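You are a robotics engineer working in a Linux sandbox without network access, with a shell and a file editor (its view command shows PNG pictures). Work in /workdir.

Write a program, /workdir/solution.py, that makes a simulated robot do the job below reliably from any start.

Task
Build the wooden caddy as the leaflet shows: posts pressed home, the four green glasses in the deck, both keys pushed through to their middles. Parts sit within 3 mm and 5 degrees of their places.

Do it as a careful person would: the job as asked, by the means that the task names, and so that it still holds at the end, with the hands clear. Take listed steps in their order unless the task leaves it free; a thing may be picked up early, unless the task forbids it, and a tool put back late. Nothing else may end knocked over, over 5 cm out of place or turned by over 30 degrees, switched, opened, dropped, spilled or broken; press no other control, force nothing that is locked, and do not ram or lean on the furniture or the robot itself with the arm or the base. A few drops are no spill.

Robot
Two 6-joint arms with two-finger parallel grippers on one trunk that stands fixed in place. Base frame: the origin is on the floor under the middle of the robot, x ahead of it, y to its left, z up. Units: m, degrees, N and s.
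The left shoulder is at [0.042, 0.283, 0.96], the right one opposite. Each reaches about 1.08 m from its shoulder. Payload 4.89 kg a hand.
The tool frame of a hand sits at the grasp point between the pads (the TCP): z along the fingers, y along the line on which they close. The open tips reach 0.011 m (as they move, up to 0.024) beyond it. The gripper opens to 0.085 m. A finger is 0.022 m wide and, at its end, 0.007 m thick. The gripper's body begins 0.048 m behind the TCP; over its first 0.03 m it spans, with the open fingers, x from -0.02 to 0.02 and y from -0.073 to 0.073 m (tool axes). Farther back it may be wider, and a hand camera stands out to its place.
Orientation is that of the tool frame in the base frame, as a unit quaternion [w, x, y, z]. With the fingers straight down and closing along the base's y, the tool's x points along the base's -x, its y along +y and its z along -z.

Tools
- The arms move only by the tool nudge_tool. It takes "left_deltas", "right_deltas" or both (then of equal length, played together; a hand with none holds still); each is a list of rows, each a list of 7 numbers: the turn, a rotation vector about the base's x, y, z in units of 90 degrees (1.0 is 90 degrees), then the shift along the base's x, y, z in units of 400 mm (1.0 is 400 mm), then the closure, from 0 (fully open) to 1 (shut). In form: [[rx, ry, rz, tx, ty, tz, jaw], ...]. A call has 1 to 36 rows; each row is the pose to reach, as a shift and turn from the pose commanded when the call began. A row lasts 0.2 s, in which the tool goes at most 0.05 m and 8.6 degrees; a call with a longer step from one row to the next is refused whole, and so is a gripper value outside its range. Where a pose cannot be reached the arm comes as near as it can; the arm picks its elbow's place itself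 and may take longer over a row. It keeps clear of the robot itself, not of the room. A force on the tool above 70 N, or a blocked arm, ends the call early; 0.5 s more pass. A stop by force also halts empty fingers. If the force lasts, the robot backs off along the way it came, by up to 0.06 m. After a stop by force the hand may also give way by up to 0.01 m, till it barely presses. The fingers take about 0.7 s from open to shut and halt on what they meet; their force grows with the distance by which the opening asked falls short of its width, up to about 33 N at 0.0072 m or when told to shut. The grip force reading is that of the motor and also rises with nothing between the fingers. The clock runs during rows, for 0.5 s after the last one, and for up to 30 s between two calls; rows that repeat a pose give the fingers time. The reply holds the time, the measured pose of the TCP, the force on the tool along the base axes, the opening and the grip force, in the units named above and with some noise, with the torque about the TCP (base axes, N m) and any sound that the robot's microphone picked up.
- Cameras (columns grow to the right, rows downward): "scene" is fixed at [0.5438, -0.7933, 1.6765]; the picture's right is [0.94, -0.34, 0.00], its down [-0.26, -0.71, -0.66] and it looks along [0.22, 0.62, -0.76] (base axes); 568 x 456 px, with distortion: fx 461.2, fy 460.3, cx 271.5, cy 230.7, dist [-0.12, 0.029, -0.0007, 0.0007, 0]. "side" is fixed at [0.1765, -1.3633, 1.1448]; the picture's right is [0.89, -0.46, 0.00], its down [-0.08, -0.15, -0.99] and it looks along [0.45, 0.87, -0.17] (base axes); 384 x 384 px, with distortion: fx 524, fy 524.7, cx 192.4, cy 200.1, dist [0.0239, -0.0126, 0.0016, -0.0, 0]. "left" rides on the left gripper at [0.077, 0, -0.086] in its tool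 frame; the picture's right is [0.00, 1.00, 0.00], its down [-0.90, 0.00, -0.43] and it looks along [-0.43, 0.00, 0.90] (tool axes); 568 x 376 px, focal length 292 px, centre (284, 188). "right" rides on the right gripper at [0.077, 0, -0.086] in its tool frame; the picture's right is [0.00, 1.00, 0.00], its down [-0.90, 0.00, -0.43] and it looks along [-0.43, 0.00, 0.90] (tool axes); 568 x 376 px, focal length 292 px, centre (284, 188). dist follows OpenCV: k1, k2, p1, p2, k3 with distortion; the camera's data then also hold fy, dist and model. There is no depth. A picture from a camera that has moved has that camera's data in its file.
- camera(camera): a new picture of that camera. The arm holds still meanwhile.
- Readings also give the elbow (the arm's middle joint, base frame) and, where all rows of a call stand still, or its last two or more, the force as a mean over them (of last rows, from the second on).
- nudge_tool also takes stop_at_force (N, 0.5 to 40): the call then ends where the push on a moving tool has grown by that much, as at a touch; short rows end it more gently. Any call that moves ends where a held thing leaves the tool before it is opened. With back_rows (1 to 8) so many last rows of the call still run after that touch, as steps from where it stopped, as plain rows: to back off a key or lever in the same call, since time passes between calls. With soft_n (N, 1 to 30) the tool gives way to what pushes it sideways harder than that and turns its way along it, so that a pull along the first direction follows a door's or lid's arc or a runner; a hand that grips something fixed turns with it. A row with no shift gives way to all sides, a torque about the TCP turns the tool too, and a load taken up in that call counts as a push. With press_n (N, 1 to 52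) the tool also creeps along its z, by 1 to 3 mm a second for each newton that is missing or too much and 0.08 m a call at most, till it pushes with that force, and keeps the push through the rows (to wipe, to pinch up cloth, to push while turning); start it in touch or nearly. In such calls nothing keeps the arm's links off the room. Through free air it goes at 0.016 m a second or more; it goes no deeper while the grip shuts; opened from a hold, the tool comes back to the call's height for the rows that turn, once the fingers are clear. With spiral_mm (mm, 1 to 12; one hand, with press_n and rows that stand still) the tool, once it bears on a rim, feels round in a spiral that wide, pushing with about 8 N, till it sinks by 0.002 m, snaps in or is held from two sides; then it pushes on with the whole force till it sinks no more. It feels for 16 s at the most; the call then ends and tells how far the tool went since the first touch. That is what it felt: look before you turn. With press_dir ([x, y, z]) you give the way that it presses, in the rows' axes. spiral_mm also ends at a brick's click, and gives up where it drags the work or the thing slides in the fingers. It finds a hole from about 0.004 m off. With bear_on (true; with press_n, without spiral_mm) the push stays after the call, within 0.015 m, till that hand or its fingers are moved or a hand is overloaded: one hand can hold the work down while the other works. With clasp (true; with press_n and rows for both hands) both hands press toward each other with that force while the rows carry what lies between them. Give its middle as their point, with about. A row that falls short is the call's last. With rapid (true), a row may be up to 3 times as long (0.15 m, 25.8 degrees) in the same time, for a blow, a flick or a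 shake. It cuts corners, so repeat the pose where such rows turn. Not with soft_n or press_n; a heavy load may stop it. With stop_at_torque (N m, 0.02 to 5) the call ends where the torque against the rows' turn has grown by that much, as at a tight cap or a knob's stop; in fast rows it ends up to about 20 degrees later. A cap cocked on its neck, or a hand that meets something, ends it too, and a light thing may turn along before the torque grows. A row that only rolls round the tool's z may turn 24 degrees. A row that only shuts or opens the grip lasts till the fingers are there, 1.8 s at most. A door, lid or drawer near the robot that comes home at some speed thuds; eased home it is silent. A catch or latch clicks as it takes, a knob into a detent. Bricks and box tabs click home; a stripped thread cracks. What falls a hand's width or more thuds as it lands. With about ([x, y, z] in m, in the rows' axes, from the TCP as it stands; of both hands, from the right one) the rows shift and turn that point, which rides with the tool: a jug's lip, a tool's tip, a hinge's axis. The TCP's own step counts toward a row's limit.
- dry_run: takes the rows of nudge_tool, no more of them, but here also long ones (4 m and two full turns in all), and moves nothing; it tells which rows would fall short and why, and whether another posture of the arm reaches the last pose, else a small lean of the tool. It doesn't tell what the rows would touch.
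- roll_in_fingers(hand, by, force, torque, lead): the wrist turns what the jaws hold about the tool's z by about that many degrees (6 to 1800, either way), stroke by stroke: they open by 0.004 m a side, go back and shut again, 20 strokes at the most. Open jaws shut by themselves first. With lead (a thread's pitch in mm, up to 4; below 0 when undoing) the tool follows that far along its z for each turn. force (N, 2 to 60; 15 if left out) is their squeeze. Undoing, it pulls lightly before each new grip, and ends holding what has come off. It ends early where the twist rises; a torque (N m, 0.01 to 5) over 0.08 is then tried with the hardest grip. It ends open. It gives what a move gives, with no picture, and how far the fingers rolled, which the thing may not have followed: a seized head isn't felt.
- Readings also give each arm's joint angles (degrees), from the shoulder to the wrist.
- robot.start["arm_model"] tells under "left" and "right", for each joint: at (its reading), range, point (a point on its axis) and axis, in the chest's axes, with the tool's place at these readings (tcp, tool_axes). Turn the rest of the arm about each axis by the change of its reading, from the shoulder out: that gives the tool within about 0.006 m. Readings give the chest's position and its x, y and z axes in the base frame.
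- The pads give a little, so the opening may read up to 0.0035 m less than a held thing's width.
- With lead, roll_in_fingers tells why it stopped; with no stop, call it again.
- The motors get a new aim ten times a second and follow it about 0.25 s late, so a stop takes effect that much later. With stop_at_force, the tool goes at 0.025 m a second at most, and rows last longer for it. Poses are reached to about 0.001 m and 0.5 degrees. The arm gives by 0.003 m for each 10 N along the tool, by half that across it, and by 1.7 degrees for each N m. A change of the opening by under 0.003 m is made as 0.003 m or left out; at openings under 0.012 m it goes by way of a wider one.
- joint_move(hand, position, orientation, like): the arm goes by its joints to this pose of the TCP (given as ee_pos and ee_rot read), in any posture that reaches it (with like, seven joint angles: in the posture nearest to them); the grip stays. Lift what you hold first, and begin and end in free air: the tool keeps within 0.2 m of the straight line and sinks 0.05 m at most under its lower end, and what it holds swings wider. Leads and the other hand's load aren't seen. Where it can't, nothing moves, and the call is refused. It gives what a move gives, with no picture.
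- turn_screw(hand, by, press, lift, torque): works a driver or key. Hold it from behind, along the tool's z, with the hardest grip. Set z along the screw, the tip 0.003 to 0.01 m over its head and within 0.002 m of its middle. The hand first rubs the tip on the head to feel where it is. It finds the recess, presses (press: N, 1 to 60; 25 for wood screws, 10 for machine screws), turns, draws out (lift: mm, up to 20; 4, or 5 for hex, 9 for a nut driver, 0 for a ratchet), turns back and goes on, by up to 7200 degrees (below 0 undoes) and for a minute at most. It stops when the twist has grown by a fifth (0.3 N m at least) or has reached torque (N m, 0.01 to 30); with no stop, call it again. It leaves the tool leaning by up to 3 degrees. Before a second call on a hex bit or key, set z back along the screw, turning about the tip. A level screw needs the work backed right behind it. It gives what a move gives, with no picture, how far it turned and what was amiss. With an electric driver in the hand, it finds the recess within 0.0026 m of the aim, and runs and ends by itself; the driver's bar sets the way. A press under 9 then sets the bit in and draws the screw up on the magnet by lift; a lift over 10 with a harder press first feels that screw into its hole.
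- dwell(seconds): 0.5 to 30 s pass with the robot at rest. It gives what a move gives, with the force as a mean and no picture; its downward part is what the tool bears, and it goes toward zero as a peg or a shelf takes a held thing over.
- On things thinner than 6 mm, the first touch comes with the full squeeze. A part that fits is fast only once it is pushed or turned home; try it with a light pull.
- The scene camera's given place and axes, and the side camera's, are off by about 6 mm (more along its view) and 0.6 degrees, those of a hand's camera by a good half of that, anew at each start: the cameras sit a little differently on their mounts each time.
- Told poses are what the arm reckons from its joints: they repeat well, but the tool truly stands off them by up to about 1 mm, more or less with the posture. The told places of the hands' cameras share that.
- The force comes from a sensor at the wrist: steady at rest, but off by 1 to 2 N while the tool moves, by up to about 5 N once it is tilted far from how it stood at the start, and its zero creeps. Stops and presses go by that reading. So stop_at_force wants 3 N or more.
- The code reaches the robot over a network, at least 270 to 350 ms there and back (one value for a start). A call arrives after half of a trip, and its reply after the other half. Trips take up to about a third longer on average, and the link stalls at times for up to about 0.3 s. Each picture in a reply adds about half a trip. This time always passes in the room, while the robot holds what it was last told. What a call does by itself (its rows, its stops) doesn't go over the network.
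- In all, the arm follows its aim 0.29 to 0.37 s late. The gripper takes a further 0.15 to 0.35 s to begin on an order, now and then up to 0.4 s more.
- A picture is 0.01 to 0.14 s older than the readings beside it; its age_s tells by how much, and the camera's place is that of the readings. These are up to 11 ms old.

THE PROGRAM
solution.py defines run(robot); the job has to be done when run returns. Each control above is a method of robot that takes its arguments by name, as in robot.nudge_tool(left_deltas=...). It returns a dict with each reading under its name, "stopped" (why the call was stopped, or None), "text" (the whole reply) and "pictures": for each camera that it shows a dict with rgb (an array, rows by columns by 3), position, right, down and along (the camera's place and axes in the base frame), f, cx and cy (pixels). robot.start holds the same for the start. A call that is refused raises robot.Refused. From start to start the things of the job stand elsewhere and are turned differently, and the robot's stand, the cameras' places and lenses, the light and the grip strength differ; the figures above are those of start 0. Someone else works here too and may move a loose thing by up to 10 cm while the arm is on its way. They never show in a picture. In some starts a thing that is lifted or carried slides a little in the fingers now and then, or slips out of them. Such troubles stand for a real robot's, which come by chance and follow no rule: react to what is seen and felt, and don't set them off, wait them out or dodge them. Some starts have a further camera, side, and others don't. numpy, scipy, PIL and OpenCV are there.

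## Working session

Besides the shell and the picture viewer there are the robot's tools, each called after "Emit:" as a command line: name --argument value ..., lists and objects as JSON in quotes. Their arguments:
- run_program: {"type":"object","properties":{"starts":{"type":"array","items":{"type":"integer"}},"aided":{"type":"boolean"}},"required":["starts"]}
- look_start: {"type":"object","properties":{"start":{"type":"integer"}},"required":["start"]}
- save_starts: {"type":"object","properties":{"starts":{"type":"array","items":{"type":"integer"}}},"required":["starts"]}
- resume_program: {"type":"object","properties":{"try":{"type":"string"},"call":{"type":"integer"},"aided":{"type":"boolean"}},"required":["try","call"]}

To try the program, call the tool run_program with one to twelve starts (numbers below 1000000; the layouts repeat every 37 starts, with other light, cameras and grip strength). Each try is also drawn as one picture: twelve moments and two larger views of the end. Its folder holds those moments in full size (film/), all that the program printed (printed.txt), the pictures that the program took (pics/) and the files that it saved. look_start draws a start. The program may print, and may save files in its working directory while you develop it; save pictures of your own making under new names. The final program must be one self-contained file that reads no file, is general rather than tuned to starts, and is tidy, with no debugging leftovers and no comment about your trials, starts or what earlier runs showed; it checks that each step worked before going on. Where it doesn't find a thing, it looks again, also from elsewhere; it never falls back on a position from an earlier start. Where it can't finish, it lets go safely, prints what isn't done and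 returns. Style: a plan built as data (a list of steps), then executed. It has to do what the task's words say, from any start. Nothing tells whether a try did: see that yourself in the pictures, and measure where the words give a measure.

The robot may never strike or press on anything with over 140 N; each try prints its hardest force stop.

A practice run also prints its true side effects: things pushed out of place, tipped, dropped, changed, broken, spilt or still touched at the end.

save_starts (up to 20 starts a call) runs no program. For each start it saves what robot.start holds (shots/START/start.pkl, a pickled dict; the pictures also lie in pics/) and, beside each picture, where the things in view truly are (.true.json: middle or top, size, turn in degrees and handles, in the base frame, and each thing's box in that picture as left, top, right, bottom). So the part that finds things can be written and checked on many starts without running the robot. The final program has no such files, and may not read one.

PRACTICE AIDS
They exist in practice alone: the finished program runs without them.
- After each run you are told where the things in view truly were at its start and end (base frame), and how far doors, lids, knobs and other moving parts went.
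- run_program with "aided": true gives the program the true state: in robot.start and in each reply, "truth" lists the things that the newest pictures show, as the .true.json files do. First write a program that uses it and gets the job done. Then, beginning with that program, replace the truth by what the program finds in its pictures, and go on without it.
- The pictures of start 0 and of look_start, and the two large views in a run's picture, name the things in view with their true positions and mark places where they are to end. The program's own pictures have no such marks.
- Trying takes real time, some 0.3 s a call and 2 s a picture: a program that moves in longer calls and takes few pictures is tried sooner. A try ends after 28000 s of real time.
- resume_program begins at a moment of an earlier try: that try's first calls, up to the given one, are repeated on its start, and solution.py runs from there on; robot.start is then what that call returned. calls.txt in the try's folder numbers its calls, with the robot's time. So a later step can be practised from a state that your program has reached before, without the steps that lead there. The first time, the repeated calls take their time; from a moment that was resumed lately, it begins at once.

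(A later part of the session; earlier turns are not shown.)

View /workdir/v/m.png

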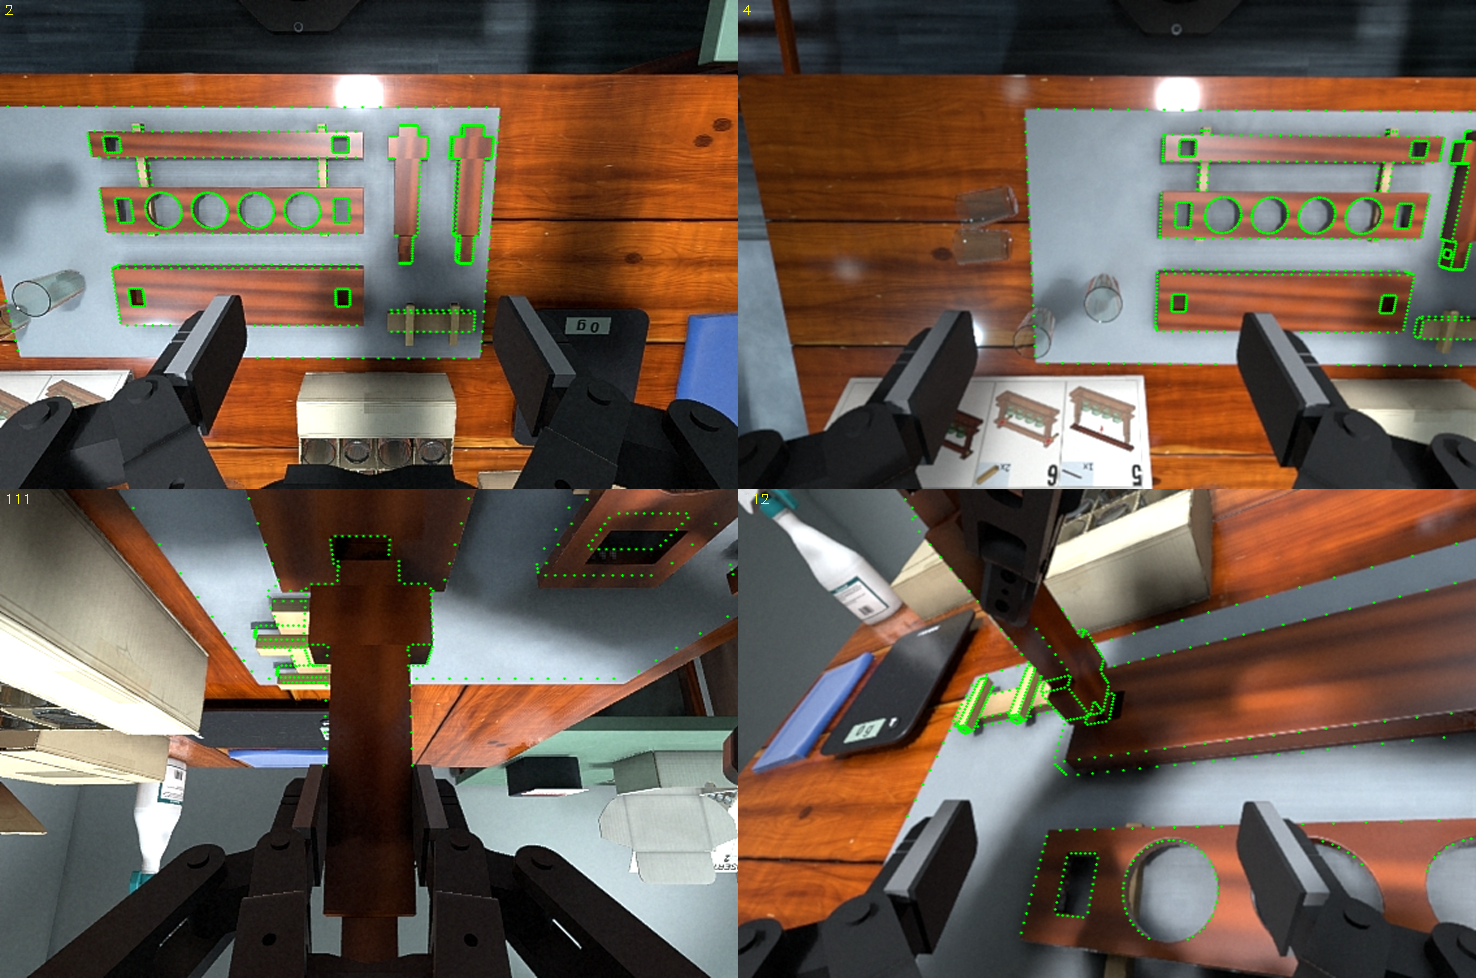

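```bash
cd /workdir; wc -l src/*.py dev/hooks.py; cat src/p1_geometry.py src/p2_arm.py
```

```text
  295 src/p1_geometry.py
  362 src/p2_arm.py
  380 src/p3_vision.py
  130 src/p4_scout.py
  224 src/p5_caddy.py
  350 src/p6_job.py
   61 dev/hooks.py
 1802 total
"""Builds the wooden glass caddy: posts, deck, glasses, handle, keys.

The parts are found by matching their known shapes to the hand cameras' pictures. Each step of
PLAN picks a part, measures how it lies in the fingers, fits it and checks the result by sight.
"""
import contextlib
import itertools
from dataclasses import dataclass
from functools import cached_property

import cv2
import numpy as np
from scipy.spatial.transform import Rotation

MM = 0.001
X, Y, Z = np.eye(3)


class Trouble(Exception):
    """An attempt did not work; the step may be tried anew."""


class Slip(Trouble):
    """A part has left the fingers."""


# ------------------------------------------------------------------ poses (4 x 4 matrices)

def frame(axes=np.eye(3), origin=np.zeros(3)):
    axes, origin = np.asarray(axes, float), np.asarray(origin, float)
    pose = np.zeros(np.broadcast_shapes(axes.shape[:-2], origin.shape[:-1]) + (4, 4))
    pose[..., :3, :3], pose[..., :3, 3], pose[..., 3, 3] = axes, origin, 1
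    return pose


def shift(vector):
    return frame(origin=vector)


def matrix(rotvec):
    return Rotation.from_rotvec(rotvec).as_matrix()


def rotvec(axes):
    return Rotation.from_matrix(axes).as_rotvec()


def turn(axis, degrees):
    return frame(matrix(np.multiply.outer(np.radians(degrees), axis)))


def inverse(pose):
    back = np.swapaxes(pose[..., :3, :3], -1, -2)
    return frame(back, -(back @ pose[..., :3, 3:])[..., 0])


def rotate(pose, vectors):
    return vectors @ np.swapaxes(pose[..., :3, :3], -1, -2)


def apply(pose, points):
    origin = pose[..., :3, 3]
    return rotate(pose, points) + (origin if np.ndim(points) == 1 else origin[..., None, :])


def norm(vectors):
    return np.sqrt(np.einsum("...i,...i", vectors, vectors))


def unit(vectors):
    return vectors / np.maximum(norm(vectors), 1e-12)[..., None]


def nudged(pose, step):
    """The pose turned about its own origin by step[:3] and shifted by step[3:] (base axes)."""
    return frame(matrix(step[..., :3]) @ pose[..., :3, :3], pose[..., :3, 3] + step[..., 3:])


def step_between(start, end):
    spin = rotvec(end[..., :3, :3] @ np.swapaxes(start[..., :3, :3], -1, -2))
    return np.concatenate([spin, end[..., :3, 3] - start[..., :3, 3]], -1)


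def heading(azimuth, elevation=0.0):
    azimuth, elevation = np.broadcast_arrays(np.radians(azimuth), np.radians(elevation))
    flat = np.cos(elevation)
    return np.stack([flat * np.cos(azimuth), flat * np.sin(azimuth), np.sin(elevation)], -1)


def azimuth_of(vector):
    return np.degrees(np.arctan2(vector[..., 1], vector[..., 0]))


def cone(direction, sizes):
    """The direction, and rings of directions that are shifted sideways from it by these sizes."""
    return unit(np.vstack([direction, *(direction + size * heading(np.arange(0, 360, 45)) for size in sizes)]))


def grid(*axes):
    """All combinations of the given values, one column for each axis."""
    return np.stack(np.meshgrid(*axes, indexing="ij"), -1).reshape(-1, len(axes)).astype(float)


# ------------------------------------------------------------------ shapes
# A shape's x runs along its length, y across its width and z through its thickness. Its
# stances are the ways it can rest on a floor: a pose, and the height of its clearest edges.

UPRIGHT = turn(Y, -90)


def box(x, y, z):
    """Middle and half size of a box given by its ranges in mm."""
    ranges = np.array([x, y, z], float) * MM
    return np.array([ranges.mean(1), np.abs(ranges[:, 1] - ranges[:, 0]) / 2])


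def box_points(solid, spacing):
    middle, half = solid
    cells = grid(*[np.linspace(-1, 1, int(np.ceil(2 * h / spacing)) + 1) for h in half])
    return middle + half * cells[np.abs(cells).max(1) == 1]


def box_distance(solid, points):
    outside = np.abs(points - solid[0]) - solid[1]
    return norm(np.maximum(outside, 0)) + np.minimum(outside.max(-1), 0)


def box_blocks(solid, eye, points):
    """Which of the sight lines from the eye to the points pass through the box."""
    rays = points - eye
    rays = np.where(np.abs(rays) < 1e-9, 1e-9, rays)
    first, second = (solid[0] - solid[1] - eye) / rays, (solid[0] + solid[1] - eye) / rays
    enter, leave = np.minimum(first, second).max(-1), np.maximum(first, second).min(-1)
    return (enter < leave) & (enter < 1) & (leave > 0)


def balls_block(middles, radii, eyes, points):
    """Which of the sight lines from the eyes to the points pass through one of the balls."""
    rays, centres = (points - eyes)[..., None, :], middles - eyes[..., None, :]
    along = np.clip((unit(rays) * centres).sum(-1), 0, norm(rays))
    return (norm(unit(rays) * along[..., None] - centres) < radii).any(-1)


def loft(sections, middle=(0, 0, 0)):
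    """Edges (start, end, two normals, way into the wood) of a bar with sections (x, half y, half z)."""
    corners = [(1, 1), (-1, 1), (-1, -1), (1, -1)]
    rings = (np.array([[(x, w * a, t * b) for a, b in corners] for x, w, t in sections]) + middle) * MM
    rise = np.diff(rings, axis=0)
    faces = np.stack([unit(rise[:, k, :1] * out - (rise[:, k] @ out)[:, None] * X)
                      for k, out in enumerate([Z, -Y, -Z, Y])], 1)
    edges = []
    for k in range(4):
        before = -X
        for i, normal in enumerate([*faces[:, k], X]):
            if norm(normal) < 0.5:
                continue
            if normal @ before < 0.99:
                edges.append((rings[i, k], rings[i, (k + 1) % 4], before, normal))
            if i < len(faces) and norm(faces[i, k - 1]) > 0.5 and rise[i, k, 0] > 0:
                edges.append((rings[i, k], rings[i + 1, k], normal, faces[i, k - 1]))
            before = normal
    for i, k in itertools.product(range(len(rise)), range(4)):
        if rise[i, k, 0] == 0:
            edges.append((rings[i, k], rings[i + 1, k], faces[i, 1], corners[k][1] * Z))
    return [(*edge, -unit(edge[2] + edge[3])) for edge in edges]


def opening(middle, first, second, normal, sides=4):
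    """Edges of a hole's rim with the half axes first and second: square, or round with many sides."""
    angles = (np.arange(sides + 1) + 0.5) * 2 * np.pi / sides
    ring = (np.outer(np.cos(angles), first) + np.outer(np.sin(angles), second)) / np.cos(np.pi / sides)
    return [((a + middle) * MM, (b + middle) * MM, normal, normal, unit(a + b)) for a, b in zip(ring, ring[1:])]


class Wooden:
    """A shape with sharp edges, sampled for matching, and boxes that stand for its bulk."""

    def __init__(self, name, colour, width, edges, solids, spacing):
        self.name, self.colour, self.width, self.solids = name, colour, width, solids
        samples = []
        for start, end, *ways in edges:
            length = norm(end - start)
            count = int(np.ceil(min(length / spacing, np.sqrt(8 * length / spacing))))
            for along in (np.arange(count) + 0.75) / (count + 0.5):
                samples.append([start + along * (end - start), unit(end - start), *ways])
        self.points, self.tangents, *self.normals, self.inward = np.swapaxes(samples, 0, 1)
        self.skin = np.vstack([box_points(solid, 12 * MM) for solid in solids])
        self.half = np.abs(self.skin).max(0)
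        self.stances = [(shift(solids[0][1] * Z), 2 * solids[0][1][2])]

    def outline(self, eye):
        """Points and tangents of the edges that face the eye, and the way inward from each (own axes)."""
        sight = unit(eye - self.points)
        one, other = ((sight * normal).sum(-1) for normal in self.normals)
        least = np.minimum(one, other)
        clear = (np.maximum(one, other) > 0.1) & ((least < 0) | (least > 0.2))
        return self.points[clear], self.tangents[clear], self.inward[clear]

    def distance(self, points):
        return np.min([box_distance(solid, points) for solid in self.solids], 0)


class Glass:
    """A tapered shot glass with its mouth toward +x."""
    name, colour, width, solids = "glass", "green", 46 * MM, []
    HALF, MOUTH, FOOT, WALL = 32 * MM, 23 * MM, 18.7 * MM, 1.6 * MM
    TAPER = np.degrees(np.arctan((MOUTH - FOOT) / (2 * HALF)))

    def __init__(self):
        self.half = np.array([self.HALF, self.MOUTH, self.MOUTH])
        self.skin = np.vstack([x * X + self.radius(x) * self.spokes(np.arange(0, 360, 30))
                               for x in np.linspace(-1, 1, 5) * self.HALF])
        self.stances = [(shift(self.HALF * Z) @ UPRIGHT, 2 * self.HALF),
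                        (shift(self.radius(0) * Z) @ turn(Y, -self.TAPER), self.radius(0))]

    @staticmethod
    def spokes(degrees):
        return np.roll(heading(degrees), 1, axis=-1)

    def radius(self, x):
        return (self.MOUTH + self.FOOT) / 2 + (self.MOUTH - self.FOOT) / 2 * np.clip(x / self.HALF, -1, 1)

    def outline(self, eye):
        """The rim, the foot and the two flanks, in the same form as a wooden shape's edges."""
        spokes = self.spokes(np.arange(0, 360, 10))
        rings = [(self.HALF, self.MOUTH), (self.HALF, self.MOUTH - self.WALL), (-self.HALF, self.FOOT)]
        lines = [(x * X + radius * spokes, np.cross(X, spokes), -2 * (np.sign(x) * X + spokes)) for x, radius in rings]
        cosine = (self.radius(0) + eye[0] * np.tan(np.radians(self.TAPER))) / max(norm(eye[1:]), 1e-6)
        for side in (1, -1) if abs(cosine) < 0.9 else ():
            spoke = self.spokes(azimuth_of(eye[1:]) + side * np.degrees(np.arccos(cosine)))
            points = np.linspace(self.FOOT * spoke - self.HALF * X, self.MOUTH * spoke + self.HALF * X, 30)
            lines.append(np.broadcast_arrays(points, unit(points[1] - points[0]), -spoke))
        return np.concatenate(lines, 1)

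    def distance(self, points):
        along = points[..., 0]
        outside = np.stack([np.abs(along) - self.HALF, norm(points[..., 1:]) - self.radius(along)], -1)
        return norm(np.maximum(outside, 0)) + np.minimum(outside.max(-1), 0)


def plank(name, width, thickness, holes, feet=0):
    """A board of the caddy's length with holes (x, half length, half width, sides), in mm."""
    w, t = width / 2, thickness / 2
    edges = loft([(-163, w, t - feet / 2), (163, w, t - feet / 2)], feet / 2 * Z)
    for (x, a, b, sides), up in itertools.product(holes, (Z, -Z)):
        edges += opening(x * X + t * up, a * X, b * Y, up, sides)
    return Wooden(name, "wood", width * MM, edges, [box((-163, 163), (-w, w), (-t, t))], 3.5 * MM)


def work_board():
    """The grey board with the three strips on which deck, handle and keys are laid out."""
    solids = [box((-330, 330), (-170, 170), (-4.5, 4.5)), box((195, 315), (-124, -96), (4.5, 14.5)),
              box((107, 117), (14, 146), (4.5, 14.5)), box((-117, -107), (14, 146), (4.5, 14.5))]
    edges = []
    for middle, (length, w, t) in np.array(solids) / MM:
        edges += loft([(-length, w, t), (length, w, t)], middle)
    return Wooden("board", "grey", 340 * MM, edges, [*solids, box((-330, 330), (-170, 170), (-14.5, 4.5))], 6 * MM)


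POST_PLACES = (-136, 136)
GLASS_PLACES = (-87, -29, 29, 87)
BOARD = work_board()
BASE = plank("base", 80, 20, [(x, 9.3, 12.3, 4) for x in POST_PLACES], feet=2)
DECK = plank("deck", 58, 8, [(x, 9.6, 15.6, 4) for x in POST_PLACES] + [(x, 22.4, 22.4, 24) for x in GLASS_PLACES])
HANDLE = plank("handle", 30, 12, [(x, 9.6, 9.6, 4) for x in POST_PLACES])
POST = Wooden(
    "post", "wood", 30 * MM,
    loft([(-86, 11, 8), (-85, 12, 9), (-73, 12, 9), (-73, 24, 9), (-47, 24, 9), (-47, 15, 9), (49, 15, 9),
          (49, 9, 9), (85, 9, 9), (86, 8, 8)])
    + [edge for side in (Y, -Y) for edge in opening(67 * X + 9 * side, 5.3 * X, 5.3 * Z, side)],
    [box((-86, -73), (-12, 12), (-9, 9)), box((-73, -47), (-24, 24), (-9, 9)),
     box((-47, 49), (-15, 15), (-9, 9)), box((49, 86), (-9, 9), (-9, 9))], 3 * MM)
KEY = Wooden("key", "pale", 10 * MM, loft([(-30, 3.5, 3.5), (-28.5, 5, 5), (28.5, 5, 5), (30, 3.5, 3.5)]),
             [box((-30, 30), (-5, 5), (-5, 5))], 2 * MM)
GLASS = Glass()


@dataclass(eq=False)
class Part:
    shape: object
    pose: np.ndarray = None
    seat: np.ndarray = None  # its pose on the caddy's base, once it is fitted
    last_seen: np.ndarray = None

    def lose(self):
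        self.last_seen, self.pose = self.middle, None

    @property
    def middle(self):
        return self.pose[:3, 3]

    def distance(self, points):
        return self.shape.distance(apply(inverse(self.pose), points))


# ------------------------------------------------------------------ the room

TABLE_HEIGHT = 0.76


class Room:
    """What is known of the table: the board, the parts, and the space behind the board to keep out of."""
    BEHIND = [(shift([0, -0.19, -0.0045]) @ turn(X, -55), box((-700, 700), (-330, 0), (-300, 0))),  # the leaflet
              (np.eye(4), box((-150, 700), (-900, -195), (-10, 70)))]  # the carton

    def __init__(self):
        self.board = Part(BOARD)
        self.parts = []
        self.wary = True  # whether to keep above any place where a missing part might be

    @property
    def table(self):
        return TABLE_HEIGHT if self.board.pose is None else self.board.middle[2] - 4.5 * MM

    def known(self, but=()):
        return [part for part in [self.board, *self.parts] if part.pose is not None and part not in but]

    def loose(self, shape):
        return [part for part in self.known() if part.shape is shape and part.seat is None]

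    def missing(self, shape=None):
        return [part for part in self.parts if part.pose is None and part.seat is None and shape in (None, part.shape)]

    def forget(self):
        for part in self.known():
            part.pose = None

    def clearance(self, points, radii=0.0, ignore=(), enough=0.05):
        """For each set of balls (points and radii), its least distance to anything, up to enough."""
        radii = np.broadcast_to(radii, points.shape[:-1])
        free = np.minimum(points[..., 2] - radii - self.table, enough)
        if self.board.pose is None:
            return (points[..., 2] - radii - self.table - 0.2).min(-1)
        unseen = [0.19 if part.seat is not None else 0.07 for part in self.parts if part.pose is None]
        if unseen and self.wary:
            free = np.minimum(free, points[..., 2] - radii - self.table - max(unseen))
        for part in self.known(ignore):
            extent = np.abs(part.pose[:3, :3]) @ part.shape.half + enough
            near = points[..., 2] - radii < part.middle[2] + extent[2]
            near[near] = (np.abs(points[near] - part.middle) < extent + radii[near, None]).all(-1)
            if near.any():
                free[near] = np.minimum(free[near], part.distance(points[near]) - radii[near])
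        local = apply(inverse(self.board.pose), points)
        near = local[..., 1] - radii - enough < -BOARD.half[1]
        for pose, solid in self.BEHIND:
            free[near] = np.minimum(free[near], box_distance(solid, apply(inverse(pose), local[near])) - radii[near])
< truncated lines 356-382 >
...:
    pieces = [(4, 10, 14), (6, -10, 16), (14, -38, 26), (14, -65, 28)]
    return np.array([[0, side * (gap / 2 / MM + out), z, radius] for out, z, radius in pieces for side in (1, -1)]) * MM


def pointing(directions, point):
    """Frames at the point with their z along each direction, in 16 rolls about it."""
    axes = np.cross(-Z, directions)
    leans = frame(matrix(unit(axes) * np.arctan2(norm(axes), -directions[:, 2])[:, None]), point)
    return leans[:, None] @ turn(Z, np.arange(-180, 180, 22.5)) @ DOWN


def eased(count):
    share = np.arange(1, count + 1) / count
    return share * share * (3 - 2 * share)


class Arm:
    """One arm: its kinematics, the pose last commanded, its readings and what it carries."""

    def __init__(self, robot, side, room):
        self.robot, self.side, self.room = robot, side, room
        self.sign = 1 if side == "left" else -1
        self.other = self.reserved = None
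        self.load = self.grip = self.source = None  # the part held, its pose in the tool and where it lay
        self.tried = []  # tool poses of the grips tried in this step
        model = robot.start["arm_model"][side]
        joints, across = np.array(model["point"]), np.array(model["axis"][1])
        self.foot = joints[0] + robot.start["chest position"]
        self.upper, self.fore = norm(np.cross(joints[[3, 4]] - joints[[1, 3]], across))
        self.wrist, self.hand = np.abs(np.array(model["axis"][5:]) @ (model["tcp"] - joints[5]))
        self.offset = (joints[6] - joints[0]) @ across
        self.read(robot.start)
        self.aim, self.opening = self.pose, FULL_GAP
        self.rest = shift([0.37, self.sign * 0.49, 1.1]) @ DOWN
        self.mount, self.grey = CAMERA_MOUNT, np.zeros(2)
        self.camera_bias = robot.start["pictures"][side]["position"] - (self.pose @ CAMERA_MOUNT)[:3, 3]

    def read(self, reply):
        quaternion = np.roll(reply[f"{self.side}_ee_rot"], -1)
        self.pose = frame(Rotation.from_quat(quaternion).as_matrix(), reply[f"{self.side}_ee_pos"])
        self.force = np.array(reply[f"{self.side}_ft_force"])
        self.gap = reply[f"{self.side}_finger_gap"]

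    # --- kinematics and clearance

    def solve(self, poses):
        """Joint angles (degrees) and the chain of joint places for tool poses, with the elbow up."""
        tool_x, tool_z = poses[..., :3, 0], poses[..., :3, 2]
        knuckle = poses[..., :3, 3] - self.hand * tool_z
        spoke = knuckle - self.foot
        pan = azimuth_of(spoke) - np.degrees(np.arcsin(np.clip(self.offset / norm(spoke[..., :2]), -1, 1)))
        ahead, across = heading(pan), heading(pan + 90)
        link = unit(np.cross(tool_z, across))
        wrist = knuckle - self.wrist * link
        out, up = ((wrist - self.foot) * ahead).sum(-1), wrist[..., 2] - self.foot[2]
        cosine = (out ** 2 + up ** 2 - self.upper ** 2 - self.fore ** 2) / (2 * self.upper * self.fore)
        bend = np.arccos(np.clip(cosine, -1, 1))
        lift = np.arctan2(out, up) - np.arctan2(self.fore * np.sin(bend), self.upper + self.fore * np.cos(bend))
        pitch = lift + bend + np.arctan2(link[..., 2], (link * ahead).sum(-1))
        swing = np.arccos(np.clip(-self.sign * (tool_z * across).sum(-1), -1, 1))
        roll = self.sign * np.arctan2((np.cross(link, tool_x) * tool_z).sum(-1), -(link * tool_x).sum(-1))
        angles = np.stack([-self.sign * pan, *np.degrees([lift, bend, pitch, swing, roll])], -1)
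        elbow = self.foot + self.upper * heading(pan, 90 - np.degrees(lift))
        return angles, (knuckle, wrist, wrist - self.offset * across, elbow)

    def slack(self, poses):
        """Degrees left to the nearest joint limit or singular posture; negative if out of reach."""
        angles = self.solve(poses)[0]
        return np.minimum(angles - [-100, -60, 20, 20, 22, -168], [100, 105, 150, 235, 158, 168] - angles).min(-1)

    def balls(self, poses, hand=HAND_BALLS):
        """Middles and radii of balls that cover the hand, the wrist and the forearm."""
        knuckle, wrist, fore, elbow = self.solve(poses)[1]
        links = [(knuckle, wrist, (0.5, 1.1), 0.05), (wrist, fore, (0.5, 1.1), 0.052),
                 (fore, elbow, np.linspace(0.14, 1, 7), 0.06)]
        middles = np.stack([a + share * (b - a) for a, b, shares, _ in links for share in shares], -2)
        radii = [radius for _, _, shares, radius in links for _ in shares]
        return np.concatenate([apply(poses, hand[:, :3]), middles], -2), np.concatenate([hand[:, 3], radii])

    def bulk(self, poses, gap):
        return self.balls(poses, np.vstack([finger_balls(gap), HAND_BALLS]))

    @contextlib.contextmanager
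    def reserving(self, poses):
        """Keeps the other arm out of the way to these poses."""
        self.reserved = poses, FULL_GAP
        try:
            yield
        finally:
            self.reserved = None

    def space(self):
        """Balls that cover the arm where it is, or along the way that is reserved for it."""
        middles, radii = self.bulk(*(self.reserved or (self.aim[None], self.gap)))
        return middles.reshape(-1, 3), np.tile(radii, len(middles))

    def distance_to_other(self, poses):
        middles, radii = self.bulk(poses, self.gap)
        others, other_radii = self.other.space()
        return (norm(middles[..., None, :] - others) - radii[:, None] - other_radii).min((-1, -2))

    def clearance(self, poses, gap, ignore=(), enough=0.05):
        """Least distance from the room to the fingers or, less a spare, to the rest of the arm."""
        ignore = [*ignore, self.load]
        fingers = np.vstack([box_points(solid, (8 if solid[1][0] < 12 * MM else 20) * MM)
                             for solid in finger_solids(gap)])
        middles, radii = self.balls(poses)
        return np.minimum(self.room.clearance(apply(poses, fingers), 0, ignore, enough),
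                          self.room.clearance(middles, radii + 3 * MM, ignore, enough))

    def travel_clearance(self, poses):
        free = np.minimum(self.clearance(poses, self.gap), self.distance_to_other(poses) - 0.015)
        if self.load:
            skin = apply(poses @ self.grip, self.load.shape.skin)
            free = np.minimum(free, self.room.clearance(skin, ignore=[self.load]))
            others, radii = self.other.space()
            free = np.minimum(free, (norm(skin[..., ::5, None, :] - others) - radii).min((-1, -2)))
        return free

    # --- routes

    def coordinates(self, pose):
        """Position, lean and a yaw that is unwound like the last joint, so that blends stay in range."""
        axis = np.cross(-Z, pose[:3, 2])
        lean = unit(axis) * np.arctan2(norm(axis), -pose[2, 2])
        yaw = azimuth_of(-matrix(-lean) @ pose[:3, 0])
        angles = self.solve(pose)[0]
        yaw += 360 * np.round((self.sign * (angles[5] - angles[0]) - yaw) / 360)
        return np.array([*pose[:3, 3], *lean[:2], np.radians(yaw)])

    @staticmethod
    def blend(start, end, speed):
        """Rows of poses between two coordinates; speed is in m a row."""
        change = end - start
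        rows = max(norm(change[:3]) / speed, np.degrees(norm(change[3:5]) + abs(change[5])) / 8)
        if rows < 1e-3:
            return np.empty((0, 4, 4))
        points = start + eased(int(np.ceil(1.5 * rows)))[:, None] * change
        return frame(matrix(points[:, 3:] * [1, 1, 0]) @ matrix(points[:, 3:] * Z), points[:, :3]) @ DOWN

    def detours(self, start, end):
        """Lists of corners from start to end: straight, over the top, and by way of nearer places."""
        yield [start, end]
        places = grid([0.4, 0.5, 0.6, 0.7], (start[1] + end[1]) / 2 + np.array([-0.12, 0, 0.12]))
        lowest = min(start[2], end[2])
        for height in sorted({*np.arange(lowest, 1.16, 0.035), max(start[2], end[2])}):
            first, last = (np.array([*c[:2], max(c[2], height), *c[3:]]) for c in (start, end))
            yield [start, first, last, end]
            yield [start, first, np.array([*first[:3], *last[3:]]), last, end]
            yield [start, first, np.array([*last[:3], *first[3:]]), last, end]
            for place in places:
                before, after = (np.array([*place, height, *c[3:]]) for c in (start, end))
                yield [start, first, (before + after) / 2, last, end]
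                yield [start, first, before, after, last, end]
                yield [start, before, after, end]

    def route(self, goal):
        """Rows of a short, low and free way to the goal, a roomy one if there is one; or None."""
        roomy = self.route_within(goal, 0.025, np.array([0.15, 0.15, 0.15]))
        return self.route_within(goal, 0.015, np.array([0.1, 0.1, 0])) if roomy is None else roomy

    def route_within(self, goal, margin, widening):
        """Near its ends, the way need only widen so much for each metre along x, y and z."""
        start, end = self.coordinates(self.aim), self.coordinates(goal)
        ends = np.array([self.aim, goal])
        end_free, least_slack = self.travel_clearance(ends), min(self.slack(ends).min(), 0) - 4
        legs = {}

        def leg(a, b):
            key = a.tobytes() + b.tobytes()
            if key not in legs:
                poses = self.blend(a, b, 0.025 if self.load else 0.04)
                good = not len(poses) or self.slack(poses).min() > least_slack
                if good and len(poses):
                    needed = end_free - 1.5 * MM + norm(widening * (poses[:, None, :3, 3] - ends[:, :3, 3]))
                    good = (self.travel_clearance(poses) >= np.minimum(needed.min(1), margin)).all()
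                legs[key] = poses if good else None
            return legs[key]

        def effort(corners):
            corners = np.array(corners)
            steps, height = np.diff(corners, axis=0), (corners[1:, 2] + corners[:-1, 2]) / 2 - self.room.table
            return (np.hypot(norm(steps[:, :3]), 0.15 * norm(steps[:, 3:])) * (0.1 + height)).sum()

        for corners in sorted(self.detours(start, end), key=effort):
            if all(leg(a, b) is not None for a, b in zip(corners, corners[1:])):
                return np.concatenate([leg(a, b) for a, b in zip(corners, corners[1:])] + [goal[None]])
        return None

    # --- motion

    def play(self, poses, **options):
        """Sends rows of poses and keeps track of the commanded pose. Returns the last reply."""
        for first in range(0, len(poses), 36):
            chunk = np.array(poses[first:first + 36])
            steps = step_between(self.aim, chunk) / np.repeat([np.pi / 2, 0.4], 3)
            rows = [[*map(float, step), float(1 - self.opening / FULL_GAP)] for step in steps]
            try:
                reply = self.robot.nudge_tool(**{f"{self.side}_deltas": rows}, **options)
            except self.robot.Refused as refusal:
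                raise Trouble(f"a move was refused: {refusal}") from None
            self.read(reply)
            self.other.read(reply)
            cut_short = reply["stopped"] or "press_n" in options or "out of reach" in reply["text"]
            error = step_between(chunk[-1], self.pose)
            self.aim = self.pose if cut_short or norm(error[3:]) > 1.5 * MM else nudged(chunk[-1], 0.4 * error)
            if self.load:
                self.follow_load()
            if cut_short:
                break
        return reply

    def line(self, goal, speed, rest=0, wiggle=0.0, **options):
        """Moves straight to the goal, or in a screw line of radius wiggle, and stays for rest rows."""
        step = step_between(self.aim, goal)
        count = max(1, int(np.ceil(max(norm(step[3:]) / speed, np.degrees(norm(step[:3])) / 5))))
        shares = np.minimum(np.arange(1, count + rest + 1) / count, 1)
        steps = shares[:, None] * step
        if wiggle:
            circle = rotate(pointing(unit(step[None, 3:]), np.zeros(3))[0, 0], heading(50 * np.arange(len(steps))))
            steps[:, 3:] += wiggle * np.sin(np.pi * shares)[:, None] * circle
        return self.play(nudged(self.aim, steps), **options)

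    def go(self, goal):
        """Travels to the goal through free air."""
        rows = self.route(goal)
        if rows is None:
            raise Trouble(f"the {self.side} arm has no free way")
        self.play(rows)
        if norm(self.pose[:3, 3] - goal[:3, 3]) > 0.008:
            raise Trouble(f"the {self.side} arm stopped short")

    def set_gap(self, opening):
        if opening != self.opening:
            self.opening = opening
            self.play([self.aim])

    def holds(self, shape):
        return 0.7 * shape.width < self.gap < shape.width + 3 * MM

    def follow_load(self):
        self.load.pose = self.pose @ self.grip
        if not self.holds(self.load.shape):
            lost, self.load = self.load, None
            lost.lose()
            raise Slip(f"the {lost.shape.name} slipped out of the fingers")

    def park(self):
        if norm(self.aim[:3, 3] - self.rest[:3, 3]) > 0.01:
            self.go(self.rest)

    # --- looking

    def take_best(self, poses, costs, margin=0.02):
        """Goes to the cheapest of the poses that is in reach and free; False if there is none."""
        poses, costs = poses.reshape(-1, 4, 4), np.broadcast_to(costs, poses.shape[:-2]).ravel()
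        usable = np.flatnonzero((self.slack(poses) > 3) & (poses[:, 2, 2] < -0.2) & np.isfinite(costs))
        usable = usable[np.argsort(costs[usable])]
        for first in range(0, len(usable), 24):
            batch = poses[usable[first:first + 24]]
            for pose in batch[self.travel_clearance(batch) > margin][:2]:
                if self.route(pose) is not None:
                    self.go(pose)
                    return True
        return False

    def view(self, target, distance, sight=-Z, yaw=None):
        """A picture of the target from as near the wished distance, sight line and yaw as can be."""
        sights, distances = cone(sight, (0.25, 0.5, 0.9)), distance * np.array([1, 1.25, 1.6])
        above_fingers = shift(-distances[:, None] * Z) @ turn(X, -5) @ inverse(self.mount)
        poses = pointing(sights, target)[:, None] @ above_fingers[:, None]
        wished = self.aim[:3, 1] if yaw is None else heading(yaw + 90)
        costs = (2 * norm(sights - sight)[:, None, None] + 2 * np.log(distances)[:, None]
                 + (0.3 if yaw is None else 1.0) * norm(poses[..., :3, 1] - wished) + 0.5 * poses[..., 2, 2])
        hidden = balls_block(*self.other.bulk(self.other.aim, self.other.gap), (poses @ self.mount)[..., None, :3, 3],
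                             target + 0.03 * np.vstack([np.eye(3), -np.eye(3)]))
        if not self.take_best(poses, costs + 3 * hidden.mean(-1)):
            raise Trouble(f"the {self.side} camera cannot get a view")
        return self.look()

    def look(self):
        return Picture(self, self.robot.camera(camera=self.side)["pictures"][self.side])
```

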